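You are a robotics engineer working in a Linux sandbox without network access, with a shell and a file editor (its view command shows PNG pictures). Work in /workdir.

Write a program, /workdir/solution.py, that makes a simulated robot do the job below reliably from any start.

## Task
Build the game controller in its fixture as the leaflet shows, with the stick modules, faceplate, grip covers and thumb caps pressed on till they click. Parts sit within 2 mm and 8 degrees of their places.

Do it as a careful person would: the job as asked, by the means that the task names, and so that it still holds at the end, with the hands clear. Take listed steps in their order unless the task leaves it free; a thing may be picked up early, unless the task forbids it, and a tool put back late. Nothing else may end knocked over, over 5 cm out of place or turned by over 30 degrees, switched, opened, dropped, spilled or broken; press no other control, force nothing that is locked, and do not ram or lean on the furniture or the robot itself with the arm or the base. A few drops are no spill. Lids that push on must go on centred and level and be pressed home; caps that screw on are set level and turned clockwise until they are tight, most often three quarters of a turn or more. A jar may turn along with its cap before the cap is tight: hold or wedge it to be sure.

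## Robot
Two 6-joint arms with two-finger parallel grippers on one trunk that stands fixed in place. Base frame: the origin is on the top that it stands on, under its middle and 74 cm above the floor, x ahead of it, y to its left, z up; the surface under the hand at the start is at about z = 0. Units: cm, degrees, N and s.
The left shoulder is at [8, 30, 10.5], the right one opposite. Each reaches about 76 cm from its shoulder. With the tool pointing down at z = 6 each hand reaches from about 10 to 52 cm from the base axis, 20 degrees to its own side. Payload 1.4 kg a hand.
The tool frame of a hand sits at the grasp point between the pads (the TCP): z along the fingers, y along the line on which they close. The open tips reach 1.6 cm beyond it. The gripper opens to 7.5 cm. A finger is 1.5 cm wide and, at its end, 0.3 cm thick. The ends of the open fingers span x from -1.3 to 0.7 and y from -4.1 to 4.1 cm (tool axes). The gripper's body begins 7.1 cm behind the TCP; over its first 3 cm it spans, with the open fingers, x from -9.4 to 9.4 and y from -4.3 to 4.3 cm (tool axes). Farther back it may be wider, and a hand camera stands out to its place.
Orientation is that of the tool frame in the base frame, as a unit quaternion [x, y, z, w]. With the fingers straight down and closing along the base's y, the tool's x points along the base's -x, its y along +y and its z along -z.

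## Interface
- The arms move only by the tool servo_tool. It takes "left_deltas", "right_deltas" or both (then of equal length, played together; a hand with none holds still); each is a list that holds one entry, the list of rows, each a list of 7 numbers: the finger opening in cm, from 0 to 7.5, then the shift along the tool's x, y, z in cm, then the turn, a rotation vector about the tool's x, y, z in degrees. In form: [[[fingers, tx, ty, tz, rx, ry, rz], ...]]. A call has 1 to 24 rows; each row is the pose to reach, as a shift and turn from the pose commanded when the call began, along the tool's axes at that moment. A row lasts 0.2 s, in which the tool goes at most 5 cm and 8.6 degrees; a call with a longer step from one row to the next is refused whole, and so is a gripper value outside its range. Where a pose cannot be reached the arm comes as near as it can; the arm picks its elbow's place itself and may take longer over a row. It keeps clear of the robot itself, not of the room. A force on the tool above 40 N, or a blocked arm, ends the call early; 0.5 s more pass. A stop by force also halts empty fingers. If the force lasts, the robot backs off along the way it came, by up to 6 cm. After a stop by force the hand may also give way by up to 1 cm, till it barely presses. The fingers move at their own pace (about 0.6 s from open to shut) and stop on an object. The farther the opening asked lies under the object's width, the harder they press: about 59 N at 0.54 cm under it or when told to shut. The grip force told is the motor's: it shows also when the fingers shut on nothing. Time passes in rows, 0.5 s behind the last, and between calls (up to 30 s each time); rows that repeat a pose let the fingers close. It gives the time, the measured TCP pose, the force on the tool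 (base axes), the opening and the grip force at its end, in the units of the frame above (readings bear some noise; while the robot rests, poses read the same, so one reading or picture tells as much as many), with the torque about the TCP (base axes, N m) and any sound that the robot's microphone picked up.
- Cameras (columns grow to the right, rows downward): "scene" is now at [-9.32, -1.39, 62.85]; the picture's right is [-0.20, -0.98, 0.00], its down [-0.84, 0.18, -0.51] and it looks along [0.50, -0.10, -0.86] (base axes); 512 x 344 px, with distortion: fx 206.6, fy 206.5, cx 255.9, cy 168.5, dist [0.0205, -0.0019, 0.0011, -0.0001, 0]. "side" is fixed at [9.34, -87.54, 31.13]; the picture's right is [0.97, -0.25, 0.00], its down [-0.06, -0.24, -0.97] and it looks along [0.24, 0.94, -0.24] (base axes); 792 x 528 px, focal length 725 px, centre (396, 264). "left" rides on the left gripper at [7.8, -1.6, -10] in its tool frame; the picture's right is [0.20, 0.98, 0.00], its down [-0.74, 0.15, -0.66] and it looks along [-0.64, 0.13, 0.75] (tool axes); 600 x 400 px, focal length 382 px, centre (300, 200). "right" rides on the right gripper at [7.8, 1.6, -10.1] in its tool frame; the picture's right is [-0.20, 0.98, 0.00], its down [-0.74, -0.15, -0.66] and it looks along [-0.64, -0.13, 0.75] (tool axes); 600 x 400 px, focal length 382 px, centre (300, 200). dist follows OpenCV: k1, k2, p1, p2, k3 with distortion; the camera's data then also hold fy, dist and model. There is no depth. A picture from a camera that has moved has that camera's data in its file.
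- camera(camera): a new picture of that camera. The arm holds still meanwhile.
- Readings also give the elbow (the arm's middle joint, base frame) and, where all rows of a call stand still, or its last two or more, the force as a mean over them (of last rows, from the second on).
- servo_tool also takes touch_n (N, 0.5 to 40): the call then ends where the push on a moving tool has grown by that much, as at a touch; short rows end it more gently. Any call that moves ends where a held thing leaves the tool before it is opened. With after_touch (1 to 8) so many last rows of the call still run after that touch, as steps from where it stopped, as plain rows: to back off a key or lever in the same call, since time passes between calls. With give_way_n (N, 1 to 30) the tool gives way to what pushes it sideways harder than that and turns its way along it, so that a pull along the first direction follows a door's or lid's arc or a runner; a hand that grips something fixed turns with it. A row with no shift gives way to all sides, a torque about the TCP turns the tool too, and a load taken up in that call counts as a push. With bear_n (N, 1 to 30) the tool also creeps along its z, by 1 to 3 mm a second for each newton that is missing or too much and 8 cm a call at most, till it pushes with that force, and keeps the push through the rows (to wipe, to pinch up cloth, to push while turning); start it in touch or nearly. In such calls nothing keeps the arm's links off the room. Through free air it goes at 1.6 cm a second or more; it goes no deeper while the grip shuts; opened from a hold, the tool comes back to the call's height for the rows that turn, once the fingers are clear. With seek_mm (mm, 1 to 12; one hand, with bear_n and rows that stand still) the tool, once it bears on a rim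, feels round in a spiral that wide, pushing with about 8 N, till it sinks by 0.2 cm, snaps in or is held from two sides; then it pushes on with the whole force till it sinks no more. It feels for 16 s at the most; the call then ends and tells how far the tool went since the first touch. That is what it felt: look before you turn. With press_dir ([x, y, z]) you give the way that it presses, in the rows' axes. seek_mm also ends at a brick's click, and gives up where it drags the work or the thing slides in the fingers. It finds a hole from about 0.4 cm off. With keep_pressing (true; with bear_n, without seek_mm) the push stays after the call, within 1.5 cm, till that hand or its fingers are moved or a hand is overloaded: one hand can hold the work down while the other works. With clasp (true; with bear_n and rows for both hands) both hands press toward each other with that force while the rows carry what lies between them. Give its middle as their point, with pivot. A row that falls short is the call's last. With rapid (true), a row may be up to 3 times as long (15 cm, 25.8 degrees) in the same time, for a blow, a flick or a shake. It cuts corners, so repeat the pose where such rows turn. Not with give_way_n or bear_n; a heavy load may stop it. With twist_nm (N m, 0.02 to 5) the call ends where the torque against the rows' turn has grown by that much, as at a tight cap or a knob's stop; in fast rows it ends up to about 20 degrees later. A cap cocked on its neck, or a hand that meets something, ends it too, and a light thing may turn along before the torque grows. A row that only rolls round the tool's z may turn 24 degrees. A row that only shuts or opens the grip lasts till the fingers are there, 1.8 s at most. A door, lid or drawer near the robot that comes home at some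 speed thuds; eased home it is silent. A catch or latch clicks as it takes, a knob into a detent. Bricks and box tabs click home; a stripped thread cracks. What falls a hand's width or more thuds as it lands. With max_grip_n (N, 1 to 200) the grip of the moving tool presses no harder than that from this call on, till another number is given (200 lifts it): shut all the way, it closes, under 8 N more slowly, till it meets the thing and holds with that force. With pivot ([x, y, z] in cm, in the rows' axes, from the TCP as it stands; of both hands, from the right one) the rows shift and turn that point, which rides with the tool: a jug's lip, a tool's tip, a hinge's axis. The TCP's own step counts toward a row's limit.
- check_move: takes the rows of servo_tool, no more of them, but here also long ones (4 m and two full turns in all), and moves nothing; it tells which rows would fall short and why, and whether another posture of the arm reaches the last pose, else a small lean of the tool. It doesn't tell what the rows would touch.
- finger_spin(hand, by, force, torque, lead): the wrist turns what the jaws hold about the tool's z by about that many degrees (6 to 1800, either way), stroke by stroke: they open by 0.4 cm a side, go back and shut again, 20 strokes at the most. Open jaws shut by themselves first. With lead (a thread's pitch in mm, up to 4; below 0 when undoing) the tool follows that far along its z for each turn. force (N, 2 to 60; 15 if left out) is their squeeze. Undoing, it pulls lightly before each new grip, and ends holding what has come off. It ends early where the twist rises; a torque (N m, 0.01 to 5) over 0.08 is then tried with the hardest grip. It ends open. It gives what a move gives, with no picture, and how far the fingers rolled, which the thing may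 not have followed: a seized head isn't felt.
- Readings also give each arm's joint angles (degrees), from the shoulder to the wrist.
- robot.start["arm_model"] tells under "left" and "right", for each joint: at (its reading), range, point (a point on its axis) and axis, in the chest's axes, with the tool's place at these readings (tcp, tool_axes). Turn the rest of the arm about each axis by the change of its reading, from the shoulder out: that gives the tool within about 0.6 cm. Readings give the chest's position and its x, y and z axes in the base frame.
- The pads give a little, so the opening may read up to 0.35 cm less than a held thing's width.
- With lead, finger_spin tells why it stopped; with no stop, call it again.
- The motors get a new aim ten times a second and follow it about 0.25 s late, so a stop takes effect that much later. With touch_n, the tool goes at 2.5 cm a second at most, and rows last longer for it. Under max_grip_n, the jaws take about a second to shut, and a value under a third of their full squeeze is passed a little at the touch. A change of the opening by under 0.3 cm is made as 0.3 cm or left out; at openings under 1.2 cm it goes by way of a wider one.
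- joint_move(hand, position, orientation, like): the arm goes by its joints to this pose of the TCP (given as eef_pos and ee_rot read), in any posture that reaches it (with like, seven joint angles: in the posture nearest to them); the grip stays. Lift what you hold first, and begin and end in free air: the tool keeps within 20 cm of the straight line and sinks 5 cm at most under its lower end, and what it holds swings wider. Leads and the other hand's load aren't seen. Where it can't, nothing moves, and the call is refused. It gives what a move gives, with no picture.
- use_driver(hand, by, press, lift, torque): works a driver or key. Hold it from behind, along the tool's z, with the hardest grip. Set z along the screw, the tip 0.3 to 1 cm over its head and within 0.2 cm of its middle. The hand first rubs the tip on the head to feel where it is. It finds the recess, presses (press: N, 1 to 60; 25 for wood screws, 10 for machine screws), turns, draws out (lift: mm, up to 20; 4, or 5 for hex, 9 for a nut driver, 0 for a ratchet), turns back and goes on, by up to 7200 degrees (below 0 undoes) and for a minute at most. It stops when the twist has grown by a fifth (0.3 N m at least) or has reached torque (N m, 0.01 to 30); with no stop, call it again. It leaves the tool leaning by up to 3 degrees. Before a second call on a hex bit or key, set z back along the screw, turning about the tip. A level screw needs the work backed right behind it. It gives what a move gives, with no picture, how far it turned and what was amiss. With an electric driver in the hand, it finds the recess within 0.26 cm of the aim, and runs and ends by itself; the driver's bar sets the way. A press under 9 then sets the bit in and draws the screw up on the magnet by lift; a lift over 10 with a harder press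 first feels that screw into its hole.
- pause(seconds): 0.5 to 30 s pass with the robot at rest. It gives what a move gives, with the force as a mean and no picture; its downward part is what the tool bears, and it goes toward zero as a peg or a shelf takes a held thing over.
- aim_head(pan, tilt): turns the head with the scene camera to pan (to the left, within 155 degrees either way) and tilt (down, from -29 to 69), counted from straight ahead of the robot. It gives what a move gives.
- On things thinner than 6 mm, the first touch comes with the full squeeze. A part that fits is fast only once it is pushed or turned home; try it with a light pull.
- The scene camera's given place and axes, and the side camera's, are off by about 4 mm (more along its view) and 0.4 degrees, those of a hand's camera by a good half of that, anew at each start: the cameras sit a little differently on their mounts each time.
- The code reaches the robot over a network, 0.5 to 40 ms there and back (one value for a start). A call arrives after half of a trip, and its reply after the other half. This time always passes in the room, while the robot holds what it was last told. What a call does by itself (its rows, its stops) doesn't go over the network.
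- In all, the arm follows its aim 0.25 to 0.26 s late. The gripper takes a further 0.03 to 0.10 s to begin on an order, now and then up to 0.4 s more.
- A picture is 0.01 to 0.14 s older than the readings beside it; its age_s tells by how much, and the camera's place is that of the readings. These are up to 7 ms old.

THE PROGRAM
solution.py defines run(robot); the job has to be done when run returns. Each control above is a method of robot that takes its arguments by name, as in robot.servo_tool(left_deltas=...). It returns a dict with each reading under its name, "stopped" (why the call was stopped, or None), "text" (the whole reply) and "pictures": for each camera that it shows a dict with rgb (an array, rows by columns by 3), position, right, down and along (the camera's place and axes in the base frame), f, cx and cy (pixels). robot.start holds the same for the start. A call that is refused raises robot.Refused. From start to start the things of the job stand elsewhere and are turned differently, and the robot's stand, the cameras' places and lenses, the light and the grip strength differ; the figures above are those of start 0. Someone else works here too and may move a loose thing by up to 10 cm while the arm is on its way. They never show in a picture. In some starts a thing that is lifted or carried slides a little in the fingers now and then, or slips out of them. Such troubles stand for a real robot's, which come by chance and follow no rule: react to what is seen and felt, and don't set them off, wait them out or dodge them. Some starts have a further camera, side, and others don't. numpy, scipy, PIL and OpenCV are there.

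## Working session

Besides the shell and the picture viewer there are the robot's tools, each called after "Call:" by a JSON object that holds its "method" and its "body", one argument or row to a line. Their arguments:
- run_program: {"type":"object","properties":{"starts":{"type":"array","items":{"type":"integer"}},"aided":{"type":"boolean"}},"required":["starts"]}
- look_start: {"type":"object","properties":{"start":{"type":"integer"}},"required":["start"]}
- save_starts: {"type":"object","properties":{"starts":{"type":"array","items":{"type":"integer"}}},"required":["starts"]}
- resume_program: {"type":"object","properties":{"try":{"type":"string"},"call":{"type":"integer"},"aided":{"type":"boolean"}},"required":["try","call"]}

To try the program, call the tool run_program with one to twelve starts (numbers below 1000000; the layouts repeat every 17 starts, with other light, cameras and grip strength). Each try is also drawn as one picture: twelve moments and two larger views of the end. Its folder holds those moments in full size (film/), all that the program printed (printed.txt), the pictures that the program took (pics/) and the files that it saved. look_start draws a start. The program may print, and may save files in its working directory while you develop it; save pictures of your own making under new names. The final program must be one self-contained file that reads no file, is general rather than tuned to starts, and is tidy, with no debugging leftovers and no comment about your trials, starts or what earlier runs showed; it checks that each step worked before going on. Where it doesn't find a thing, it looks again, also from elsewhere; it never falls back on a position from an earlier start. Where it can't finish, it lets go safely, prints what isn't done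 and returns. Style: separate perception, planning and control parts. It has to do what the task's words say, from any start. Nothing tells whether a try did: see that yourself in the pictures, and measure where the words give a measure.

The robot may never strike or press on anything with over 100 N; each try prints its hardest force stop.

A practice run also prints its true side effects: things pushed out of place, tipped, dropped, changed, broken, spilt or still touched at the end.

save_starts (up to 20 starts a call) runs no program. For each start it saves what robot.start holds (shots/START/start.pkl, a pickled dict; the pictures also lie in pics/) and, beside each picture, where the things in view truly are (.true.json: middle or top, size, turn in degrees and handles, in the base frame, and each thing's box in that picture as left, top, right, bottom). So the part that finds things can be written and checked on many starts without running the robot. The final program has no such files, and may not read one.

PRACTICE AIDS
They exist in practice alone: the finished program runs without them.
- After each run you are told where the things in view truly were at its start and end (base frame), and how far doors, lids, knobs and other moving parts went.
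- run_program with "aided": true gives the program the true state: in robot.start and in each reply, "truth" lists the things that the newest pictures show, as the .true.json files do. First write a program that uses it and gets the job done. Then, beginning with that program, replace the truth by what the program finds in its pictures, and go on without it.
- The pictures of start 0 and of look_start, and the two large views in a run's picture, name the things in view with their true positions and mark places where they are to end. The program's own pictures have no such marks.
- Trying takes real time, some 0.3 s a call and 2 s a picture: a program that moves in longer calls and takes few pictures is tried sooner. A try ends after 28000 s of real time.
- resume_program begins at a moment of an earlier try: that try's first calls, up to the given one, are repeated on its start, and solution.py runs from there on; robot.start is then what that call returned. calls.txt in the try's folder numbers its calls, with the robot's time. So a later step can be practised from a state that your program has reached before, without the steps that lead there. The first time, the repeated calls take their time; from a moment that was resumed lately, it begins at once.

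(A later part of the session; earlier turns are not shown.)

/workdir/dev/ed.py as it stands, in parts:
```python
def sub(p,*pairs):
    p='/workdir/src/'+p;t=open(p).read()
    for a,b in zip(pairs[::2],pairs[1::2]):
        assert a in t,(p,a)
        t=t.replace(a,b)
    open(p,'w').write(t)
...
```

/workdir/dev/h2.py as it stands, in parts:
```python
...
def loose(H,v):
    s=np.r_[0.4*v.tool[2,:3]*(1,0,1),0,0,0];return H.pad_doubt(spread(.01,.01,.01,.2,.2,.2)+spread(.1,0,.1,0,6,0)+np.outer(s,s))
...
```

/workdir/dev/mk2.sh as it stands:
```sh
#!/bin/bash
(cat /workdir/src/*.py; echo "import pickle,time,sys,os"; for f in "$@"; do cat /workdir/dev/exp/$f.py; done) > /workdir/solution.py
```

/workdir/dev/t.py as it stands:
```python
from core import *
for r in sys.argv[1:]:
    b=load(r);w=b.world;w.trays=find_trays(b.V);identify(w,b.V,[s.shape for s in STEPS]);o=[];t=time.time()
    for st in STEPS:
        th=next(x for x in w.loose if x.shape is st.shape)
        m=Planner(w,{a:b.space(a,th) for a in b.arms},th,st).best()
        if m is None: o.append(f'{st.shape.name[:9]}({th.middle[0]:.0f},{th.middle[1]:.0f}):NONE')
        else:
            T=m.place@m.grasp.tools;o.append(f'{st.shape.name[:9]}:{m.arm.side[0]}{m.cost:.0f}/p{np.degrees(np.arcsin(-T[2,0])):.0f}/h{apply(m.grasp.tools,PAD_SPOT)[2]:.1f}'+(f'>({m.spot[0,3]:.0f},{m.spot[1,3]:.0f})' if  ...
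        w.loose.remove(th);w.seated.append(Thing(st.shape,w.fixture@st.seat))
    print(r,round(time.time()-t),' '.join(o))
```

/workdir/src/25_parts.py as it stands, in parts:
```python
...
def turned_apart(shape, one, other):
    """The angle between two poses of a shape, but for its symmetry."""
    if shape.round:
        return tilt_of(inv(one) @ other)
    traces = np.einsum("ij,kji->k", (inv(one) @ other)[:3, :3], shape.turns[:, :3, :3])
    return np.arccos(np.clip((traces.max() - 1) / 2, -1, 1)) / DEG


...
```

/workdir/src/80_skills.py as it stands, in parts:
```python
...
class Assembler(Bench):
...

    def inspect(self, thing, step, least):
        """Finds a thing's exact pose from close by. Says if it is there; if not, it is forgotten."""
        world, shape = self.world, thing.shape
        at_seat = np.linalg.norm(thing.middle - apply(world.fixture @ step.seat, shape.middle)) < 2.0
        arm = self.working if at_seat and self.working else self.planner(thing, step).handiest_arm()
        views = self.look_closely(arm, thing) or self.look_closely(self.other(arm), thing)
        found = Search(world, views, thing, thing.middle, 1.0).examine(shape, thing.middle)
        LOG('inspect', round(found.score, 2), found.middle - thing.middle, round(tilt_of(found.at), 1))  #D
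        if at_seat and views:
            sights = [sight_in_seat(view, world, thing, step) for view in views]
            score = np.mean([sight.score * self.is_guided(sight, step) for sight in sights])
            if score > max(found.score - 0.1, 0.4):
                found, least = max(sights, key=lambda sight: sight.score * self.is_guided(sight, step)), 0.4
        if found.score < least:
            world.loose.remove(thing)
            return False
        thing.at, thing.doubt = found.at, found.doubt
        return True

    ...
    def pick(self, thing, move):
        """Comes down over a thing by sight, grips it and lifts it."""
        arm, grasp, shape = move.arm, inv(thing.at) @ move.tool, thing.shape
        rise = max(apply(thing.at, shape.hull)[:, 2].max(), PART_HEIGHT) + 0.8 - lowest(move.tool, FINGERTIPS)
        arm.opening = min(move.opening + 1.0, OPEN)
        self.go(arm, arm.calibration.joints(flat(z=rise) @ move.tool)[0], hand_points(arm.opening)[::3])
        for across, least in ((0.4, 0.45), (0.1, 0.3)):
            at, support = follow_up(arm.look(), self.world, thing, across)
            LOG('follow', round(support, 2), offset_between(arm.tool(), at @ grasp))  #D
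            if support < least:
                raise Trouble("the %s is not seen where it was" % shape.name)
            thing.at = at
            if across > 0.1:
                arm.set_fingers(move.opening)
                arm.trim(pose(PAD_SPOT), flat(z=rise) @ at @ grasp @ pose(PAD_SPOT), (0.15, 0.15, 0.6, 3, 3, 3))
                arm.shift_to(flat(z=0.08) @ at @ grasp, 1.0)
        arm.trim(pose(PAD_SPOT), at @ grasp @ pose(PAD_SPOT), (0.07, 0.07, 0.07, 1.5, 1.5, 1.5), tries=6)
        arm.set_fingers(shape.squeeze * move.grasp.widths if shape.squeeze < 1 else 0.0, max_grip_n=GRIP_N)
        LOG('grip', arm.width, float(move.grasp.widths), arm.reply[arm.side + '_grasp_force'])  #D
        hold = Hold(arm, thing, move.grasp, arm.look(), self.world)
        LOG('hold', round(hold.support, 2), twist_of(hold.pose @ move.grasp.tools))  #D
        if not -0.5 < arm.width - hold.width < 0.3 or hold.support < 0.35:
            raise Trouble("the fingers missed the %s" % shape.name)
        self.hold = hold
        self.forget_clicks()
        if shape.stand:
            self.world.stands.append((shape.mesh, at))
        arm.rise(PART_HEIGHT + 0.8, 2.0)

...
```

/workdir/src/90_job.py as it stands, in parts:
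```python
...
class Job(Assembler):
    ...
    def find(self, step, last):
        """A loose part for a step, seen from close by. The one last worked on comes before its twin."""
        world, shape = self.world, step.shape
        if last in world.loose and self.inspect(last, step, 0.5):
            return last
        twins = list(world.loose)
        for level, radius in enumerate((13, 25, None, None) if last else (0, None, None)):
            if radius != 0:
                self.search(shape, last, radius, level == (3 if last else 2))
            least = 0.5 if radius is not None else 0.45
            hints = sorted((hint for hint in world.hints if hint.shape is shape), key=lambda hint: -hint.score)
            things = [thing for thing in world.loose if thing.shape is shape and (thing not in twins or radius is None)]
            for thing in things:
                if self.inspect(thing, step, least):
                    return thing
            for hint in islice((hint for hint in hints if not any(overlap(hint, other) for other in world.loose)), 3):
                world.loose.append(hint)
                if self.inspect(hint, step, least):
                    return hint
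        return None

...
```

```bash
cd /workdir; cat src/25_parts.py src/49_holding.py; cat dev/exp/e14.py dev/exp/x.py
```

```text
class Shape:
    """A kind of part. Its frame lies under it, with the fixture's axes once the part is seated.

    It looks the same after each of its turns. A pinch is (x, y, direction, width, heights, handicap):
    where the fingers may close across it. A soft part is squeezed to a share of its width.
    """

    def __init__(self, name, mesh, symmetry, pinches, stand=0.0, squeeze=1.0):
        self.name, self.mesh, self.pinches, self.stand, self.squeeze = name, mesh, pinches, stand, squeeze
        self.turns = np.array([flat(yaw=yaw) for yaw in range(0, 360, 360 // symmetry)])
        self.round = symmetry > 4
        volumes = np.linalg.det(mesh.triangles)
        self.middle = volumes @ mesh.triangles.sum(1) / 4 / volumes.sum()
        self.extent = np.ptp(mesh.points, axis=0)
        self.size = self.extent.max()
        hull = ConvexHull(mesh.points)
        self.hull = mesh.points[hull.vertices]
        self.rests = [flat(*-self.middle[:2])] + self.lying(self.firm_ups(hull.equations))
        areas = np.linalg.norm(np.cross(*np.moveaxis(mesh.triangles[:, 1:] - mesh.triangles[:, :1], 1, 0)), axis=1)
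        paints, which = np.unique(mesh.colours, axis=0, return_inverse=True)
        self.paints = paints[np.bincount(which.ravel(), areas) > 0.01 * areas.sum()]

    def lying(self, ups):
        """Poses on a table, with the middle over the origin, that turn these directions upward, without repeats."""
        chosen, poses = [np.array([0.0, 0.0, 1.0])], []
        for up in ups:
            if (self.turns[:, :3, :3] @ up @ np.transpose(chosen)).max() < (0.995 if self.size > 10 else 0.96):
                turn = pose(rotation=Rotation.align_vectors([(0, 0, 1)], [up])[0].as_matrix())
                poses.append(flat(*-apply(turn, self.middle)[:2], -lowest(turn, self.hull)) @ turn)
                chosen.append(up)
        return poses

    def firm_ups(self, planes):
        """The directions that point up when the part lies firmly on a plane of its hull, unlike each other."""
        depths = -(planes[:, :3] @ self.middle + planes[:, 3])
        ups = [np.array([0.0, 0.0, 1.0])]
        for depth, up in zip(np.sort(depths), -planes[np.argsort(depths), :3]):
            firm = (planes[:, :3] @ (self.middle - depth * up) + planes[:, 3] < 1e-4).all()
            if firm and (self.turns[:, :3, :3] @ up @ np.transpose(ups)).max() < 0.9 and depth < depths.min() + 1.2:
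                ups.append(up)
        return ups

    @cached_property
    def tumbles(self):
        """Poses in which the part may lean on something."""
        tilts = (8, 17, 28) if self.size > 10 else (20, 45, 68, 90, 115, 140, 165)
        return self.rests[:1] + self.lying([rot((0, 0, side)) @ rot((0, tilt, 0))[:, 2] for tilt in tilts for side in range(0, 360, 30)])


def turned_apart(shape, one, other):
    """The angle between two poses of a shape, but for its symmetry."""
    if shape.round:
        return tilt_of(inv(one) @ other)
    traces = np.einsum("ij,kji->k", (inv(one) @ other)[:3, :3], shape.turns[:, :3, :3])
    return np.arccos(np.clip((traces.max() - 1) / 2, -1, 1)) / DEG


def face_button(name, colour):
    return Shape(name + " face button", button_mesh(colour), 24, [(0, 0, 0, 1.07, (0.6, 0.9, 1.2, 1.35), 0)])


def stick_module(name, colour):
    return Shape(name + " stick module", module_mesh(colour), 1,
                 [(0.13, 0, 0, 1.58, (0.8, 0.95, 1.1), 0), (0, 0.13, 90, 1.58, (1.1, 1.2, 1.35), 0.5)]
                 + [(0, 0, direction, 0.39, (1.9, 2.1), 12) for direction in range(0, 180, 30)])


def thumb_cap(name, colour):
    return Shape(name + " thumb cap", cap_mesh(colour), 24, [(0, 0, 0, 1.77, (1.3, 1.45), 0)], squeeze=0.89)


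def grip_cover(name, side):
    mesh = cover_mesh() if side > 0 else cover_mesh().mirrored()
    return Shape(name + " grip cover", mesh, 1, [(-0.05, 0.15 * side, 0, 3.75, (0.7, 0.9, 1.1), 0),
                                                 (0.2, 0.1 * side, 90 - 7 * side, 3.2, (0.7, 0.9, 1.1), 3)])


MOTOR = Shape("rumble motor", motor_mesh(), 1, [(0, 0, 90, 1.6, (0.7, 0.9, 1.0, 1.1), 0), (-0.3, 0, 0, 2.09, (0.9, 1.0, 1.1), 3)])
BATTERY = Shape("battery pack", battery_mesh(), 2, [(0, 0, 90, 4.6, (0.45, 0.55, 0.65), 0), (0, 0, 0, 3.0, (0.45, 0.55, 0.65), 0)])
SHOULDER = Shape("shoulder button", shoulder_mesh(), 1,
                 [(0.22, 0, 0, 1.33, (0.7, 0.9, 1.0, 1.1, 1.25), 0), (0.45, 0, 90, 2.42, (0.7, 0.9, 1.0, 1.1, 1.25), 3)])
BOARD = Shape("circuit board", board_mesh(), 1,
              [(0, y, 0, 4.33, (0.02, 0.1), abs(y) / 2) for y in (0, -1.6, 1.6)] + [(1.68, 0, 0, 0.8, (0.65, 0.75), 3)], stand=0.9)
FACEPLATE = Shape("faceplate", faceplate_mesh(), 1, [(0, y, 0, 5.67, (0.9, 1.2, 1.5), abs(y) / 2) for y in (0, -2.5, 2.5)])
PAD = Shape("direction pad", pad_mesh(), 4, [(0, 0, 0, 2.54, (1.6, 1.7), 0), (0, 0, 0, 0.87, (0.5, 0.8), 3)])
CENTRE = Shape("centre button", centre_mesh(), 2,
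               [(0, 0, 0, 0.84, (0.6, 0.9, 1.1, 1.25), 0), (0, 0, 90, 1.74, (0.6, 0.9, 1.1, 1.25), 0.5)])


class Step:
    """One part's way into its seat. Poses are given in the fixture's frame.

    From the entry height over the seat on, the part is guided. It may be let go from the release
    height; if it has none, it has to be pressed till it clicks. The pushes are points to press on.
    """

    def __init__(self, shape, seat, entry, release=None, pushes=None):
        self.shape, self.seat, self.entry = shape, seat, entry
        self.clicks, self.release = release is None, release or 0.0
        self.pushes = pushes or [(0, 0, shape.extent[2])]

    def nearest_seat(self, at):
        """Of the seat's turns that look alike, the one nearest to a pose."""
        seats = self.seat @ self.shape.turns
        return seats[np.argmax(np.einsum("kij,ij->k", seats[:, :3, :3], at[:3, :3]))]

    def offsets(self, at):
        """How far a pose is beside the seat, above it and turned from it."""
        off = inv(self.seat) @ at
        return np.hypot(*off[:2, 3]), off[2, 3], turned_apart(self.shape, np.eye(4), off)

    def guides(self, at):
        """Whether a part in this pose would go home if pushed."""
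        beside, above, turned = self.offsets(at)
        return beside < 0.25 and -0.3 < above < self.entry + (0.1 if self.clicks else -0.05) and turned < (12 if self.clicks else 20)

    def holds(self, at):
        """Whether a part in this pose is home."""
        beside, above, turned = self.offsets(at)
        return beside < 0.2 and abs(above) < 0.25 and turned < 8


def leaflet():
    """The steps in the leaflet's order."""
    board, plate = flat(1.56, 0, 2.56), flat(1.90, 0, 2.76)
    sides = (("orange", ORANGE, 1), ("purple", PURPLE, -1))
    sticks = {side: board @ flat(-0.819, 2.099 * side, 0.161) for side in (1, -1)}
    buttons = (("yellow", (180, 155, 34)), ("green", (40, 119, 58)), ("blue", (46, 93, 164)), ("red", (155, 50, 45)))
    sunk = 0.78
    return [
        *(Step(MOTOR, flat(-2.32, 6.49 * side, 2.257), 0.43, 0.15) for side in (1, -1)),
        Step(BATTERY, flat(1.341, 0, 1.547), 0.48, 0.25),
        *(Step(SHOULDER, flat(4.625, 3.996 * side, 2.019), 0.71, 0.2) for side in (1, -1)),
        Step(BOARD, board, 1.03, 0.45, [(1.68, 0, 0.99)]),
        *(Step(stick_module(name, colour), sticks[side], 0.3) for name, colour, side in sides),
        *(Step(grip_cover(name, side), flat(-2.9, 6.3 * side, 2.75), 0.45) for name, side in (("left", 1), ("right", -1))),
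        Step(FACEPLATE, plate, 0.45, pushes=[(0, y, 2.07) for y in (0, 3.5, -3.2)]),
        *(Step(face_button(*button), plate @ flat(x, y, sunk), 1.29, 0.6) for button, (x, y) in zip(buttons, circle(0.149, -5.308, 1.203, 4))),
        Step(CENTRE, plate @ flat(1.352, 0, sunk + 0.04), 1.25, 0.5),
        Step(PAD, plate @ flat(0.149, 5.308, sunk), 1.29, 0.3),
        *(Step(thumb_cap(name, colour), sticks[side] @ flat(z=1.5), 0.7) for name, colour, side in sides)]


STEPS = leaflet()
# =====================================================================================
# Perception, part 6: a part in the hand, and its seat
# =====================================================================================


def neighbours(world, place, reach, without=None):
    """Meshes and poses of the known things that come near a place."""
    return [(mesh, at) for mesh, at in world.items(without) + [(TRAY, tray) for tray in world.trays]
            if np.linalg.norm(at[:2, 3] - place[:2]) < 0.7 * mesh.size + reach]


def follow_up(view, world, thing, across):
    """The pose of a thing that may have shifted a little over the table, and its edges' support."""
    others = neighbours(world, thing.middle, thing.shape.size + 2, thing)
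    doubt = thing.doubt + level_doubt(thing.at, across, 0.02, 0.1, 10 * across)
    at, _, (fit,) = locate([view], thing.shape.mesh, thing.at, doubt, others, Fit.ROUGH if across > 0.15 else Fit.FINE)
    return view.camera @ fit.at, fit.support


def paint_shares(view, shape, mesh, poses, others):
    """For poses of a mesh in the camera's frame: the pixels that show it, and how like the shape's paints all pixels look."""
    x0, y0, x1, y1 = window = view.window(np.vstack([apply(at, mesh.points) for at in poses]), 2)
    if x1 <= x0 or y1 <= y0:
        raise Trouble("the %s is out of sight" % shape.name)
    drawings = (Drawing(view, [(mesh, at)] + in_camera(view, others), window, view.up) for at in poses)
    masks = [(drawing.owners[drawing.face] == 0) & ~view.hidden[y0:y1, x0:x1] for drawing in drawings]
    return masks, np.max([likeness(view.tones[y0:y1, x0:x1], paint) for paint in shape.paints], 0)


class Hold:
    """A thing between an arm's fingers, with its pose in the tool frame."""

    def __init__(self, arm, thing, grasp, view, world):
        """The view shows the fingers shut on the thing while that still stands where it stood."""
        self.arm, self.thing, self.shape, self.width = arm, thing, thing.shape, float(grasp.widths)
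        self.mesh = self.shape.mesh.moved(np.diag([self.shape.squeeze, 1, 1, 1]))
        turns = inv(view.tool) @ thing.at @ self.shape.turns
        was = turns[np.argmax(np.einsum("kij,ji->k", turns[:, :3, :3], grasp.tools[:3, :3]))]
        pad = pose(PAD_SPOT)
        free = twist_of(inv(pad) @ was @ grasp.tools @ pad) * (1, 0, 1, 0, 1, 0)
        self.pose = pad @ step_of(free) @ inv(pad) @ inv(grasp.tools)
        doubt = level_doubt(view.tool @ self.pose, 0.15, 0.02, 0.1, 0.1) + self.pad_doubt(spread(0, 0, 0, 0.7, 1.5, 1.0))
        fit = self.fit(view, neighbours(world, thing.middle, self.shape.size + 2, thing), doubt, Fit.ROUGH)
        self.pose = self.first_pose = view.mount @ fit.at
        self.support = fit.support

    def pad_doubt(self, covariance):
        return carried_doubt(inv(self.pose) @ pose(PAD_SPOT), covariance)

    def fit(self, view, others, doubt, stages):
        return Fit(view, self.mesh, inv(view.mount) @ self.pose, doubt, in_camera(view, others), stages)

    def track(self, view, others):
        """Looks whether the thing sits in the fingers as it did, and finds its new pose if it has slid."""
        if self.arm.width < self.width - 0.6:
            self.arm.lost = True
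            raise Trouble("the %s is no longer in the fingers" % self.shape.name)
        least = spread(0.01, 0.01, 0.01, 0.2, 0.2, 0.2)
        sinking = np.r_[0.4 * view.tool[2, :3] * (1, 0, 1), 0, 0, 0]
        still = self.fit(view, others, self.pad_doubt(least), Fit.FINE[1:])
        doubt, best = self.pad_doubt(least + spread(0.1, 0, 0.1, 0, 6, 0) + np.outer(sinking, sinking)), 0.12
        for slid in [self.fit(view, others, doubt, stages) for stages in (Fit.FINE, Fit.WIDE)]:
            (old, new), like = paint_shares(view, self.shape, self.mesh, (still.at, slid.at), others)
            paint = ((like - 0.5) * (new * 1.0 - old)).sum() / max((new != old).sum(), 20)
            slide = twist_of(inv(still.at) @ slid.at)
            gain = slid.support - still.support + 0.15 * paint - 0.005 * slide @ np.linalg.solve(doubt, slide)
            if gain > best and paint > -0.3:
                self.pose, best = view.mount @ slid.at, gain
                LOG('SLID', round(still.support, 2), round(slid.support, 2), round(paint, 2), slide)  #D
        self.support = still.support + best * (best > 0.12)
        LOG('track', round(still.support, 2))  #D
        moved = twist_of(pose(-PAD_SPOT) @ self.pose @ inv(self.first_pose) @ pose(PAD_SPOT))
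        if np.linalg.norm(moved[:3]) > 0.8 or abs(moved[4]) > 25:
            raise Trouble("the %s has slid too far in the fingers" % self.shape.name)

    def points(self):
        """Points of the fingers and the thing, in the tool frame."""
        corners = self.shape.hull[::max(1, len(self.shape.hull) // 24)]
        return np.vstack([hand_points(self.width)[::3], apply(self.pose, np.vstack([corners, corners / 2]))])


def sight_fixture(view, world, others):
    """The fixture's pose by this picture, in the frame in which the arm reckoned its camera."""
    seen = inv(view.camera) @ world.fixture
    fit = Fit(view, world.assembly(), seen, carried_doubt(inv(seen), 4 * CAMERA_DOUBT), in_camera(view, others), Fit.ROUGH)
    if fit.support < 0.35:
        raise Trouble("the fixture is not seen where it was")
    SHOW(view, fit)  #D
    return view.camera @ fit.at


def sight_in_seat(view, world, thing, step):
    """The thing as it lies in a step's seat by this picture, home or stuck on the way, with a score that tells if it is there at all."""
    shape, fixture = thing.shape, sight_fixture(view, world, [(thing.shape.mesh, thing.at)])
    others, seat = [(world.assembly(), fixture)], inv(view.camera) @ fixture @ step.nearest_seat(inv(world.fixture) @ thing.at)
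    sights = []
    for height in np.arange(0, step.entry - 0.15, 0.45):
        across, lean = (0.08, min(7, 15 / shape.size)) if height else (0.04, 2)
        fit = Fit(view, shape.mesh, seat @ flat(z=height), spread(across, across, 0.3, lean, lean, 3), in_camera(view, others), Fit.ROUGH)
        (shown,), like = paint_shares(view, shape, shape.mesh, [fit.at], others)
        paint = like[shown].sum() / max(shown.sum(), 50)
        score = fit.support * min(paint / 0.6, 1.0) - 0.08 * (height > 0)
        sights.append(Thing(shape, world.fixture @ inv(fixture) @ view.camera @ fit.at, fit.covariance, score))
        if score >= max(sight.score for sight in sights): best = fit, paint  #D
    SHOW(view, best[0]); LOG('CHECK', round(best[0].support, 2), round(best[1], 2), twist_of(inv(seat) @ best[0].at), np.array([sight.score for sight in sights]))  #D
    return max(sights, key=lambda sight: sight.score)
_print=print
def print(*a,**k):
    if k: return _print(*a,**k)
    LOG('PRINT',*a)
def run(robot):
    robot=Counted(robot);k0=0;RESUME=None
    #RESUME
    if RESUME:
        r,k0=RESUME;b=restore(robot,pickle.load(open(f'/workdir/runs/{r}/state{k0}.pkl','rb')),Job)
    else: b=Job(robot)
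    k=-1
    try:
        if not RESUME: b.prepare()
        for k,st in list(enumerate(STEPS))[k0:]:
            pickle.dump(state(b),open(f'state{k}.pkl','wb'));LOG('=====',k,st.shape.name)
            b.do(st)
        _print('done')
    except MISHAPS as t:
        _print(k,t);LOG(traceback.format_exc())
    finally:
        try: b.working and b.park()
        except Trouble: _print('unparked')
        save(b);_print(round(time.time()-T00))
import traceback
T00=time.time()
np.set_printoptions(precision=2,suppress=True,linewidth=250,legacy='1.25')
_log=open('log.txt','w');NCALL=[0];SHOTS=[]
def LOG(*a): print(NCALL[0],*a,file=_log,flush=True)
def packed(v): return dict(pic=dict(rgb=v.rgb,f=v.f,cx=v.centre[0]+.5,cy=v.centre[1]+.5),q=v.q,strain=v.strain,width=v.opening,side=v.side,call=v.call)
def SHOW(view,fit):
    im=view.rgb[...,::-1].copy();im=(255*np.clip(im/220,0,1)**.75).astype(np.uint8);im=cv2.resize(im,None,fx=2,fy=2,interpolation=cv2.INTER_CUBIC);e=fit.edges
    if len(e.edge)>=8:
        for q,w in zip(view.project(apply(fit.at,e.points))*2+.5,e.residuals(fit.at,1.5)[1]/np.maximum(e.weight,1e-6)): cv2.circle(im,tuple(int(v) for v in q*8),8,(0,255,0) if w>.35 else (0,0,255),-1,cv2.LINE_AA,3)
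    cv2.imwrite(f'fit_{NCALL[0]:04d}.jpg',im[::-1,::-1])
_look=Arm.look
def _l(arm):
    v=_look(arm);v.opening=arm.width;v.side=arm.side;v.call=NCALL[0];SHOTS.append(packed(v));return v
Arm.look=_l
SENDS=[];_send=Arm.send
def _s(arm,aims,**k):
    q0,a0=arm.q.copy(),arm.aim.copy();r=_send(arm,aims,**k);J=arm.chain.jacobian(arm.q)
    SENDS.append(dict(call=NCALL[0],side=arm.side,kind=sys._getframe(1).f_code.co_name,q0=q0,a0=a0,aims=np.array(aims)[-4:],n=len(aims),q1=arm.q.copy(),brk=arm.breakaway.copy(),wt=arm.calibration.weight_torques(arm.q),
        tau=J[:3].T/DEG/100@arm.force+J[3:].T@np.array(arm.reply[arm.side+'_ft_torque'])));return r
Arm.send=_s
HOLDS=[];_hi,_ht=Hold.__init__,Hold.track
def _rec(h,view,world,kind,**k): HOLDS.append(dict(kind=kind,call=view.call,shape=h.shape.name,usual=h.pose.copy(),width=h.width,camera=view.camera,mount=view.mount,loose=[(t.shape.name,t.at) for t in world.loose if t is not h.thing],seated=[(t.shape.name,t.at) for t in world.seated],**k))
WORLD=[None]
def _i(h,arm,thing,grasp,view,world): WORLD[0]=world;at=thing.at.copy();_hi(h,arm,thing,grasp,view,world);_rec(h,view,world,'grip',at=at,tools=grasp.tools)
def _k(h,view,world,*a): _rec(h,view,WORLD[0],'track',fixture=world[0][1] if world else None);return _ht(h,view,world,*a)
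Hold.__init__,Hold.track=_i,_k
_ti=Trouble.__init__
def _t(s,m): LOG('TROUBLE',m);_ti(s,m)
Trouble.__init__=_t
def cals(b): return {a.side:(a.calibration.values,a.calibration.mount,a.calibration.sightings,a.calibration.table_tone) for a in b.arms}
class Counted:
    def __init__(s,r): s.r=r;s.start=r.start;s.Refused=r.Refused
    def __getattr__(s,n):
        f=getattr(s.r,n)
        def g(**k):
            o=f(**k);NCALL[0]+=1
            for l in o['text'].split('\n'):
                if n!='camera' and l and not l.startswith(('left_','right_','chest','head pan','time_s')) and 'joints allow' not in l and 'every row is in' not in l: LOG('  >>',l[:250])
            return o
        return g
def state(b):
    w=b.world;th=lambda L:[(t.shape.name,t.at,t.doubt) for t in L]
    return dict(call=NCALL[0],cal=cals(b),arms=[{k:v for k,v in a.__dict__.items() if k not in('robot','chain','calibration','reply')} for a in b.arms],working=b.working and b.working.side,fixture=w.fixture,backdrop=w.backdrop,trays=w.trays,stands=[at for _,at in w.stands],loose=th(w.loose),seated=th(w.seated),C=[packed(b.views[0])],start={k:v for k,v in b.robot.start.items()})
def restore(robot,D,cls=None):
    class R: start=D['start']
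    b=(cls or Assembler)(R);sh={s.shape.name:s.shape for s in STEPS};b.robot=robot;robot.start=D['start']
    for a,d in zip(b.arms,D['arms']):
        a.__dict__.update(d);a.robot=robot;c=a.calibration;c.values,c.mount,c.sightings,c.table_tone=D['cal'][a.side]
        if a.side==D['working']: b.working=a
    w=b.world=World(D['fixture'],D['backdrop'],[a.chain.points[0] for a in b.arms]);w.trays=D['trays'];w.stands=[(BOARD.mesh,at) for at in D.get('stands',[])]
    w.loose,w.seated=([Thing(sh[n],at,d) for n,at,d in D[k]] for k in('loose','seated'))
    s=D['C'][0];v=HandView(s['pic'],next(a for a in b.arms if a.side==s['side']).calibration,s['q'],s['strain'],s['width']);v.opening=s['width'];v.side=s['side'];v.call=0;b.views=[v];NCALL[0]=D['call']
    return b
def save(b):
    if b.world: pickle.dump(dict(state(b),S=[packed(v) for v in getattr(b,'survey',[])],C=[packed(v) for v in b.views],shots=SHOTS,sends=SENDS,holds=HOLDS),open('D.pkl','wb'))
```

```bash
cd /workdir/dev; cat > /tmp/e.py <<'EOF'
from ed import *
sub('80_skills', '''        if found.score < least:
            world.loose.remove(thing)''', '''        agrees = np.linalg.norm(found.middle - thing.middle) < 0.3 and turned_apart(shape, found.at, thing.at) < 15
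        if found.score < min(least, 0.36 if agrees and trusted else 1.0):
            world.loose.remove(thing)''',
'''    def inspect(self, thing, step, least):
        """Finds a thing's exact pose from close by. Says if it is there; if not, it is forgotten."""
''','''    def inspect(self, thing, step, least, trusted=True):
        """Finds a thing's exact pose from close by. Says if it is there; if not, it is forgotten.

        A trusted thing needs less evidence if it is found just where it was known to be.
        """
''',
'((0.4, 0.45), (0.1, 0.3))','((0.4, 0.38), (0.1, 0.27))',
'hold.support < 0.35','hold.support < 0.3')
sub('90_job','if self.inspect(hint, step, least):','if self.inspect(hint, step, least, False):')
EOF
PYTHONPATH=. python3 /tmp/e.py; cat ed.py; grep -n "inspect" /workdir/runs/025_start*/log.txt | awk '{print $3}' | sort -n | head -20 | tr '\n' ' '; cat /tmp/t.py
```

```text
def sub(p,*pairs):
    p='/workdir/src/'+p;t=open(p).read()
    for a,b in zip(pairs[::2],pairs[1::2]):
        assert a in t,(p,a)
        t=t.replace(a,b)
    open(p,'w').write(t)
def between(p,a,b,new):
    p='/workdir/src/'+p;t=open(p).read();i=t.index(a);j=t.index(b,i+1) if b else len(t)
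    open(p,'w').write(t[:i]+new+t[j:])
-0.07 0.0 0.02 0.03 0.03 0.19 0.22 0.23 0.25 0.26 0.26 0.29 0.33 0.34 0.4 0.44 0.45 0.52 0.54 0.55 from core import *
b=load('025_start36');D=b.D
for s in D['sends']:
    if 1154<=s['call']<=1158:
        a=D['arms'][s['side']];f=a.chain.forward(s['q1']);print(s['call'],s['side'],s['q0'].round(),s['q1'].round(),f[0][:3,3].round(),f[1][2:4].round().tolist())
print(D['backdrop'][20,::-10][:12])
b=load('025_start42');D=b.D
V=[hv(D,s) for s in D['shots'] if 1093<=s['call']<=1099 or 1145<=s['call']<=1150]
o=[]
for v in V:
    c=v.project(apply(inv(v.camera),(26.2,-3.6,.8)));r=70
    o.append(overlay(v,[],[],box=(c[0]-r,c[1]-r,c[0]+r,c[1]+r),size=330))
cv2.imwrite('v/s.png',np.hstack(o))Traceback (most recent call last):
  File "/tmp/e.py", line 2, in <module>
    sub('80_skills', '''        if found.score < least:
    ~~~^^^^^^^^^^^^^^^^^^^^^^^^^^^^^^^^^^^^^^^^^^^^^^^^
                world.loose.remove(thing)''', '''        agrees = np.linalg.norm(found.middle - thing.middle) < 0.3 and turned_apart(shape, found.at, thing.at) < 15
                ^^^^^^^^^^^^^^^^^^^^^^^^^^^^^^^^^^^^^^^^^^^^^^^^^^^^^^^^^^^^^^^^^^^^^^^^^^^^^^^^^^^^^^^^^^^^^^^^^^^^^^^^^^^^^^^^^^^^^^^^^^^^^^^^^^^^^^^^^^^^^^^^^^^^
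    ...<10 lines>...
    '((0.4, 0.45), (0.1, 0.3))','((0.4, 0.38), (0.1, 0.27))',
    ^^^^^^^^^^^^^^^^^^^^^^^^^^^^^^^^^^^^^^^^^^^^^^^^^^^^^^^^^
    'hold.support < 0.35','hold.support < 0.3')
    ^^^^^^^^^^^^^^^^^^^^^^^^^^^^^^^^^^^^^^^^^^^
  File "/workdir/dev/ed.py", line 2, in sub
    p='/workdir/src/'+p;t=open(p).read()
                          ~~~~^^^
FileNotFoundError: [Errno 2] No such file or directory: '/workdir/src/80_skills'
```

```bash
cd /workdir; cat src/48_finding.py src/47_world.py
```

```text
# =====================================================================================
# Perception, part 5: finding the trays and the parts
# =====================================================================================

TABLE_TONE = tones_of(TABLE)


def likeness(tones, paints):
    """How well tones agree, from 0 to 1, with a paint or with one paint for each of them, matt or in a sheen."""
    best = 0.0
    for sheen, credit in ((0, 1.0), (35, 0.8)):
        wanted = tones_of(np.add(paints, sheen)) - TABLE_TONE
        colourful = np.hypot(wanted[..., 1] - 0.2, wanted[..., 2])
        miss = tones - wanted
        light = (miss[..., 0] + 0.1 + 0.15 * colourful) / (0.55 + 0.45 * colourful)
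        tint = (miss[..., 1] ** 2 + miss[..., 2] ** 2) / (0.12 + 0.38 * colourful) ** 2
        best = np.maximum(best, credit / (1 + (light ** 2 + tint) ** 3))
    return best


def in_camera(view, items):
    return [(mesh, inv(view.camera) @ at) for mesh, at in items]


def unexplained(view, items):
    """Pixels that show neither the bare table nor a tray nor one of these known things."""
    drawing = Drawing(view, in_camera(view, items), (0, 0, view.width, view.height), view.up)
    drawn = drawing.face > 0
    drawn[drawn] = likeness(view.tones[drawn], drawing.paints[drawing.face[drawn]]) > 0.2
    return view.busy & ~grown(drawn, 2) & ~view.hidden


def level_doubt(at, across, up, lean, turn):
    """Covariance, in a thing's frame, of errors across and up the table, in lean and in turn."""
    return carried_doubt(pose(rotation=at[:3, :3].T), spread(across, across, up, lean, lean, turn))


def locate(views, mesh, expected, doubt, others=(), stages=Fit.FINE, at=None):
    """Pose and covariance of a mesh from several pictures, with its edges' support in each."""
    prior = np.linalg.inv(doubt)
    at = expected if at is None else at
    information, pull, fits = prior.copy(), np.zeros(6), []
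    for view in views:
        seen = inv(view.camera) @ at
        camera_doubt = carried_doubt(inv(seen), CAMERA_DOUBT)
        fit = Fit(view, mesh, seen, np.linalg.inv(information) + camera_doubt, in_camera(view, others), stages)
        gained, pulled = weakened(fit.information, fit.pull, camera_doubt)
        information, pull = information + gained, pull + pulled + gained @ twist_of(inv(expected) @ at)
        at = expected @ step_of(np.linalg.solve(information, pull))
        fits.append(fit)
    return at, np.linalg.inv(information), fits


def best_views(views, points, count):
    """The views that show most of these points from nearest by."""
    middle = points.mean(0)
    merits = np.array([view.sample(view.hidden, points)[1].mean() ** 3 * view.quality(middle)
                       / np.linalg.norm(view.camera[:3, 3] - middle) for view in views])
    return [views[k] for k in np.argsort(-merits)[:count] if merits[k] > 0.25 * merits.max()]


def find_trays(views):
    """Poses of the trays: where the pictures have a tray's colour within a tray's outline, but not round it."""
    votes, weights = np.zeros((2,) + GROUND.shape[:2], np.float32)
    for view in views:
        labels, shown = view.sample(view.surfaces, GROUND + (0, 0, TRAY_FLOOR))
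        weight = shown * view.quality(GROUND)
        votes += weight * np.array([0, -1, 1])[labels]
        weights += weight
    votes /= weights + 0.1
    x, y = np.mgrid[-32:33, -32:33] * COARSE
    scores = []
    for yaw in range(-90, 90, 3):
        beyond = (np.abs(apply(flat(yaw=-yaw), np.dstack([x, y, 0 * x]))[..., :2]) - np.ptp(TRAY.points, axis=0)[:2] / 2).max(-1)
        within, around = beyond < 0, (beyond > 0) & (beyond < 1.5)
        scores.append(cv2.filter2D(votes, -1, (within / within.sum() - around / around.sum()).astype(np.float32)))
    trays = []
    for column, row in peaks(np.max(scores, 0), 3, 36):
        options = np.array(scores)[:, row, column]
        if options.max() > 0.7:
            at = flat(*GROUND[row, column], -90 + 3 * options.argmax())
            for stages in (Fit.ROUGH, Fit.FINE):
                at = locate(best_views(views, apply(at, TRAY.points), 5), TRAY, at, spread(0.4, 0.4, 0.01, 0.02, 0.02, 2), (), stages)[0]
            trays.append(at)
    return trays


def line_directions(image, faint):
    """Each pixel's edge direction, as a vector at twice its angle. That is of unit length unless the edge is faint."""
    x, y = (cv2.Sobel(image, -1, *axis) / 8 for axis in ((1, 0), (0, 1)))
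    return np.dstack([(x * x - y * y).sum(2), 2 * (x * y).sum(2)]) / ((x * x + y * y).sum(2, keepdims=True) + faint ** 2)


class Patch:
    """The piece of a view round a place, shrunk, with maps of how like a shape's paints it looks."""

    def __init__(self, view, fresh, shape, place):
        local = apply(inv(view.camera), place)
        length = shape.size * view.f / local[2]
        self.view, self.shape, self.scale = view, shape, min(1.0, max(20.0, 4 * shape.size) / length)
        side = int(2.6 * length * self.scale) + 8
        corner = view.project(local) - side / 2 / self.scale
        self.window, self.f, self.centre = (0, 0, side, side), view.f * self.scale, (view.centre - corner) * self.scale
        shrink = np.c_[self.scale * np.eye(2), -corner * self.scale]
        tones, fresh, self.shown, distinct = (cv2.warpAffine(layer.astype(np.float32), shrink, (side, side)) for layer in
                                              (view.tones, fresh, ~view.hidden, (view.surfaces == 0) | (view.tones[..., 0] < -0.3)))
        self.likes = np.array([likeness(tones, paint) * fresh for paint in shape.paints], np.float32)
        self.beyond = self.likes.max(0) * distinct
        self.lines = fresh[..., None] * line_directions(tones * np.float32((1, 2, 2)), 0.04)

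    project, rays = View.project, View.rays

    def match(self, at, slide=True):
        """How well a drawing at this pose matches, at its best shift, and the pose so shifted."""
        seen = inv(self.view.camera) @ at
        drawing = Drawing(self, [(self.shape.mesh, seen)], self.window, self.view.up)
        drawn = drawing.face > 0
        ring = grown(drawn, 3) & ~grown(drawn, 1)
        if not drawn.any():
            return 0.0, at
        x, y, width, height = cv2.boundingRect(ring.astype(np.uint8))
        box = np.s_[y:y + height, x:x + width]

        def summed(image, mask):
            return cv2.matchTemplate(image if slide else image[box], mask[box].astype(np.float32), cv2.TM_CCORR)

        paint = np.abs(drawing.paints[:, None] - self.shape.paints).sum(-1).argmin(1)[drawing.face]
        drawn &= ~drawing.mirrors[drawing.face]
        within = sum(summed(like, drawn & (paint == k)) for k, like in enumerate(self.likes))
        score = (within / np.maximum(summed(self.shown, drawn), 0.6 * drawn.sum())
                 - summed(self.beyond, ring) / np.maximum(summed(self.shown, ring), 0.6 * ring.sum()))
        if slide:
            relief = np.dstack([drawing.face > 0, 0.4 * drawing.normals[drawing.face], drawing.paints[drawing.face] / 200])
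            lines = line_directions(cv2.GaussianBlur(relief.astype(np.float32), (0, 0), 0.7), 0.1)
            score = 0.5 * score + summed(self.lines, lines) / (lines ** 2).sum()
        _, best, _, (column, row) = cv2.minMaxLoc(score)
        if not slide:
            return best, at
        middle = apply(at, self.shape.middle)
        pixel = self.view.project(apply(seen, self.shape.middle)) + np.array([column - x, row - y]) / self.scale
        return best, pose(self.view.point_at(pixel, middle[2]) - middle) @ at


class Search:
    """Looks for parts in some pictures, among what the known things don't explain."""

    STEP = 0.25

    def __init__(self, world, views, without=None, near=None, radius=None):
        self.world, self.views, self.without, self.floors = world, views, without, world.floors()
        known = world.items(without) + [(TRAY_RIM, tray) for tray in world.trays]
        self.fresh = {view: unexplained(view, known) for view in views}
        low, high = ((0, -75), (72, 75)) if near is None else (near[:2] - radius, near[:2] + radius)
        x, y = np.mgrid[low[0]:high[0]:self.STEP, low[1]:high[1]:self.STEP]
        self.grid = np.dstack([x, y, 0 * x])
        self.grid[..., 2] = self.floors[cells_of(self.grid)] + 0.8
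        self.allowed = (world.backdrop[cells_of(self.grid, COARSE)] < 2.5) & (world.mounts[cells_of(self.grid)] == 0)
        self.weights, self.samples = np.zeros(x.shape), []
        for view in views:
            layers, shown = view.sample(np.dstack([view.tones, self.fresh[view]]), self.grid)
            weight = shown * view.quality(self.grid)
            self.weights += weight
            chosen = (weight > 0) & (layers[..., 3] > 0)
            self.samples.append((chosen, layers[chosen, :3], weight[chosen]))

    def places(self, shape, count):
        """Places where the pictures agree on a blot of a shape's paints and size."""
        heat = np.zeros(self.weights.shape)
        for chosen, tones, weight in self.samples:
            heat[chosen] += weight * np.max([likeness(tones, paint) for paint in shape.paints], 0)
        heat /= self.weights + 0.15
        width = np.sqrt(shape.extent[:2].prod()) / self.STEP
        heat = cv2.morphologyEx(cv2.GaussianBlur(heat, (0, 0), 0.3 * width), cv2.MORPH_TOPHAT, disc(int(width) + 3))
        heat = (heat - cv2.GaussianBlur(heat, (0, 0), width)) * self.allowed
        found = peaks(heat, count, int(0.6 * shape.size / self.STEP) + 2)
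        return [self.grid[row, column] for column, row in found if heat[row, column] > max(0.06, 0.25 * heat.max())]

    def resting(self, shape, at, firmly=True):
        """The pose set down on what lies under it, and how far the part may be from that."""
        under = self.floors[cells_of(apply(at, np.vstack([shape.hull, (shape.hull + shape.middle) / 2])))]
        at = flat(z=np.median(under) + shape.stand * firmly - lowest(at, shape.hull)) @ at
        if not firmly:
            return at, level_doubt(at, 0.5, 0.5, 12, 10)
        if shape.stand:
            return at, level_doubt(at, 0.5, 0.6, 3, 8)
        return at, level_doubt(at, 0.5, *((0.05, 0.3) if np.ptp(under) < 0.1 else (0.3, 12)), 8)

    def assess(self, shape, expected, doubt, views):
        """The thing that results from fitting a shape near a pose."""
        middle = apply(expected, shape.middle)
        others = neighbours(self.world, middle, shape.size + 2, self.without)
        at = locate(views[:1], shape.mesh, expected, doubt, others, Fit.ROUGH if shape.size > 4 else Fit.FINE)[0]
        at, doubt, fits = locate(views, shape.mesh, expected, doubt, others, at=at)
        scores = [fit.support + Patch(view, self.fresh[view], shape, middle).match(view.camera @ fit.at, False)[0]
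                  for view, fit in zip(views, fits)]
        return Thing(shape, at, doubt, np.mean(scores) / 2)

    def recognise(self, shape, place, rests, firmly=True):
        """The likeliest thing of this shape at a place, lying in one of these ways."""
        views = best_views(self.views, place + 0.4 * (shape.hull - shape.middle) @ np.diag([1, 1, 0]), 3)
        if not views:
            return Thing(shape, flat(*place[:2]) @ rests[0])
        patch, options = Patch(views[0], self.fresh[views[0]], shape, place), []
        for rest in rests:
            period = 360 // len(shape.turns) if abs(rest[2, 2]) > 0.999 else 360
            for yaw in range(0, period, 8 if shape.size > 10 else 15):
                options.append(patch.match(self.resting(shape, flat(*place[:2], 0, yaw) @ rest, firmly)[0]))
        options.sort(key=lambda option: -option[0])
        chosen = [options[0][1]]
        for score, at in options:
            if score > max(0.25, options[0][0] - 0.2) and all(turned_apart(shape, at, other) > 35 - shape.size for other in chosen):
                chosen.append(at)
        things = [self.assess(shape, *self.resting(shape, at, firmly), views) for at in chosen[:min(3 + len(rests), 12)]]
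        return max(things, key=lambda thing: thing.score + 0.06 * (tilt_of(thing.at) < 30))

    def examine(self, shape, place):
        """The likeliest thing of this shape at a place, however it lies."""
        thing = self.recognise(shape, place, shape.rests)
        if thing.score < 0.68:
            leaning = self.recognise(shape, place, shape.tumbles, False)
            if leaning.score > thing.score + 0.08:
                return leaning
        return thing


def overlap(one, other):
    """Whether two things can't both be there."""
    return any((np.abs(apply(inv(a.at), b.middle) - a.shape.middle) < a.shape.extent / 2 + 0.2 + 1.5 * np.abs(a.at[2, :3])).all()
               for a, b in ((one, other), (other, one)))


def identify(world, views, wanted, near=None, radius=None):
    """Adds to the world those of the wanted shapes that the pictures show: large ones and upright ones first.

    Poor matches are kept as hints.
    """
    wanted = list(wanted)
    for smallest, rests, least in ((5, 1, 0.5), (0, 1, 0.55), (0, None, 0.45)):
        shapes = {shape: wanted.count(shape) for shape in wanted if shape.size > smallest}
        if not shapes:
            continue
        search = Search(world, views, None, near, radius)
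        found = [search.recognise(shape, place, shape.rests[:rests]) for shape, count in shapes.items()
                 for place in search.places(shape, 6 + count)]
        for thing in sorted(found, key=lambda thing: -thing.score):
            if thing.score > least and thing.shape in wanted and not any(overlap(thing, other) for other in world.loose):
                world.loose.append(thing)
                wanted.remove(thing.shape)
            elif thing.score > 0.15 and rests is None:
                world.hints.append(thing)
    return wanted
# =====================================================================================
# Perception, part 4: the map of the table
# =====================================================================================

CELL, CORNER, CELLS = 0.1, np.array([-15.0, -80.0]), (950, 1600)
COARSE = 5 * CELL
GROUND = np.dstack([*(np.mgrid[:CELLS[0] // 5, :CELLS[1] // 5] + 0.5) * COARSE + CORNER[:, None, None], np.zeros((190, 320))])
TALL = 60.0


def cells_of(points, size=CELL):
    index = ((points[..., :2] - CORNER) / size).astype(int)
    return tuple(np.clip(index[..., k], 0, round(CELLS[k] * CELL / size) - 1) for k in (0, 1))


def raise_to(heights, mesh, at):
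    """Raises a height map to the top of a mesh."""
    above = 1000.0
    view = View({"rgb": np.zeros((1, 1, 3)), "f": above / CELL, "cx": 0.0, "cy": 0.0})
    rows, columns = cells_of(apply(at, mesh.points))
    x0, x1, y0, y1 = rows.min(), rows.max() + 1, columns.min(), columns.max() + 1
    camera = pose((*(CORNER + CELL * np.array([x0, y0])), above), np.array([[0, 1, 0], [1, 0, 0], [0, 0, -1]]))
    drawing = Drawing(view, [(mesh, inv(camera) @ at)], (0, 0, y1 - y0, x1 - x0), camera[2, :3])
    top = above - drawing.depth(drawing.face, np.dstack(np.mgrid[:x1 - x0, :y1 - y0][::-1]))
    heights[x0:x1, y0:y1] = np.maximum(heights[x0:x1, y0:y1], top)


def opened(mask, cells):
    return cv2.morphologyEx(mask.astype(np.uint8), cv2.MORPH_OPEN, disc(cells)) > 0


def backdrop_heights(heads, fixture, bases):
    """Coarse heights of whatever is much larger than a part, from where the head can't see the table.

    Such things may rise steeply from their near edge, as the leaflets do, till the table shows behind
    them. Beyond the table's sides and far edge there may be walls.
    """
    bare = [opened(head.surfaces > 0, 1) for head in heads]

    def seen_through(height):
        return np.any([np.logical_and(*head.sample(mask, GROUND + (0, 0, height))) for head, mask in zip(heads, bare)], 0)

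    known = seen_through(0)
    _, patches, stats, _ = cv2.connectedComponentsWithStats(opened(known, 3).astype(np.uint8))
    cells = cv2.findNonZero(((stats[patches, cv2.CC_STAT_AREA] > 400) & (patches > 0)).astype(np.uint8))
    table = cv2.fillConvexPoly(np.zeros(known.shape, np.uint8), cv2.convexHull(np.vstack([cells, cells * np.int32((1, 0))])), 1) > 0
    known |= (np.abs(apply(inv(fixture), GROUND)[..., :2]) < (9, 12)).all(-1) | (GROUND[..., 0] < 2)
    for base in bases:
        known |= np.linalg.norm(GROUND[..., :2] - base[:2], axis=-1) < 17
    large = cv2.morphologyEx((~known).astype(np.uint8), cv2.MORPH_OPEN, np.ones((21, 21)))
    run = np.zeros(large.shape)
    for row in range(1, len(run)):
        run[row] = large[row] * (run[row - 1] + COARSE)
    heights = np.minimum(2.0 * np.maximum(run - 0.5, 0), TALL)
    for height in range(30, 2, -1):
        heights = np.where(seen_through(height), np.minimum(heights, height), heights)
    return np.where(table, heights, TALL).astype(np.float32)


class Thing:
    """A part with its pose, that pose's covariance in the part's own frame, and how well it matched."""

    def __init__(self, shape, at, doubt=None, score=0.0):
        self.shape, self.at, self.doubt, self.score = shape, at, doubt, score

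    @property
    def middle(self):
        return apply(self.at, self.shape.middle)


class World:
    """Where the things are, in a frame that is tied to the head's first sight of the fixture."""

    def __init__(self, fixture, backdrop, bases):
        self.fixture, self.backdrop, self.mounts = fixture, backdrop, np.zeros(CELLS, np.float32)
        raise_to(self.mounts, join(post(2.0, 0, TALL, STEEL), post(6.0, 0, 1.5, STEEL)), flat())
        for base in bases:
            raise_to(self.mounts, prism(rect(*both(3.8), *both(10.3)), 0, 0.6, STEEL), flat(*base[:2]))
        self.trays, self.stands, self.loose, self.seated, self.hints = [], [], [], [], []

    def items(self, without=None):
        """Meshes and poses of the fixture and of all parts but one."""
        return [(FIXTURE, self.fixture)] + [(thing.shape.mesh, thing.at) for thing in self.seated + self.loose if thing is not without]

    def assembly(self):
        """The fixture with what is seated in it, as one mesh in its frame."""
        return join(FIXTURE, *(thing.shape.mesh.moved(inv(self.fixture) @ thing.at) for thing in self.seated))

    def floors(self):
        """Height map of what a loose part can lie on."""
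        heights = np.zeros(CELLS, np.float32)
        for mesh, at in [(TRAY, tray) for tray in self.trays] + self.items()[:1 + len(self.seated)]:
            raise_to(heights, mesh, at)
        return heights

    def heights(self, without=None):
        """Height map of everything but one thing. Before any part is found, one may lie anywhere."""
        heights = np.maximum(np.kron(self.backdrop, np.ones((5, 5), np.float32)), self.mounts)
        for mesh, at in [(TRAY, tray) for tray in self.trays] + self.items(without):
            raise_to(heights, mesh, at)
        return heights if self.loose or self.seated else np.maximum(heights, 2.6)

    def search_area(self, arms):
        """Points 2 cm apart on the table around the fixture, within reach of an arm."""
        points = GROUND[::4, ::4][self.backdrop[::4, ::4] == 0]
        reach = np.min([np.linalg.norm(points[:, :2] - arm.chain.points[0, :2], axis=1) for arm in arms], 0)
        return points[(reach > 6) & (reach < 66) & (points[:, 0] > 3) & (np.linalg.norm(points - self.fixture[:3, 3], axis=1) < 48)]
```

```bash
cd /workdir/dev; sed -i "s/'80_skills'/'80_skills.py'/; s/'90_job'/'90_job.py'/" /tmp/e.py; PYTHONPATH=. python3 /tmp/e.py; head -6 /tmp/t.py > t0.py; python3 t0.py; grep -n "^115[0-9] " /workdir/runs/025_start36/log.txt | cut -c1-200 | head; ./mk2.sh x e14
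```

```text
1154 left [ 23. -14. 129.  82.  73. -39.] [60. 43. 43. 82. 48. 70.] [ 17. -17.  20.] [[16.0, 13.0, 30.0], [28.0, -8.0, 37.0]]
1157 left [60. 43. 43. 82. 48. 70.] [ 32. -44. 124.  71.  73. 101.] [17. 13. 21.] [[-8.0, 39.0, 30.0], [12.0, 26.0, 40.0]]
[60. 60. 60. 60. 60. 60. 60. 60.  0.  0.  0.  0.]
744:1152 TROUBLE the left arm has no free way
745:1157   >> the left forearm leant on something, up to 9 N
```

```bash
cd /workdir/runs/025_start36; ls | grep -v "^fit_" | head -40; sed -n 740,748p log.txt | cut -c1-220; sed -n 1150,1160p calls.txt | cut -c1-200; ls film
```

```text
D.pkl
calls.txt
film
film.png
log.txt
pics
printed.txt
solution.py
state0.pkl
state1.pkl
state10.pkl
state11.pkl
state12.pkl
state13.pkl
state2.pkl
state3.pkl
state4.pkl
state5.pkl
state6.pkl
state7.pkl
state8.pkl
state9.pkl
1134 SEARCHED 25 [array([ 32.16, -21.03,   4.76])] []
1140 inspect 0.33 [-0.35 -0.34 -0.36] 43.4
1140 CHECK 0.35 0.61 [-0.02  0.   -0.41 -0.15 -1.72 -0.05]
1140 CHECK 0.21 0.44 [ 0.01  0.01 -0.02 -0.63  0.64  0.08]
1152 TROUBLE the left arm has no free way
1157   >> the left forearm leant on something, up to 9 N
1179   >> right hand would fall short: row 18, 19, 20, 21, 22, 23, 24 (row 18: joint 6 at its end (1 is at the shoulder); short by 0.1 cm and 93.0 degrees; another posture of the arm reaches the last pose)
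1179 would miss [18, 19, 20, 21, 22, 23, 24]
1179 TROUBLE the right arm has no free way
1150 1246.2 s check_move
1151 1249.2 s servo_tool
1152 1249.2 s camera
1153 1250.9 s check_move
1154 1255.2 s servo_tool
1155 1255.2 s camera
1156 1255.3 s check_move
1157 1259.0 s servo_tool
1158 1259.0 s camera
1159 1259.1 s check_move
1160 1262.6 s servo_tool
00_0s.png
01_25s.png
02_74s.png
03_112s.png
04_198s.png
05_314s.png
06_491s.png
07_640s.png
08_788s.png
09_923s.png
10_1137s.png
11_1387s.png
```

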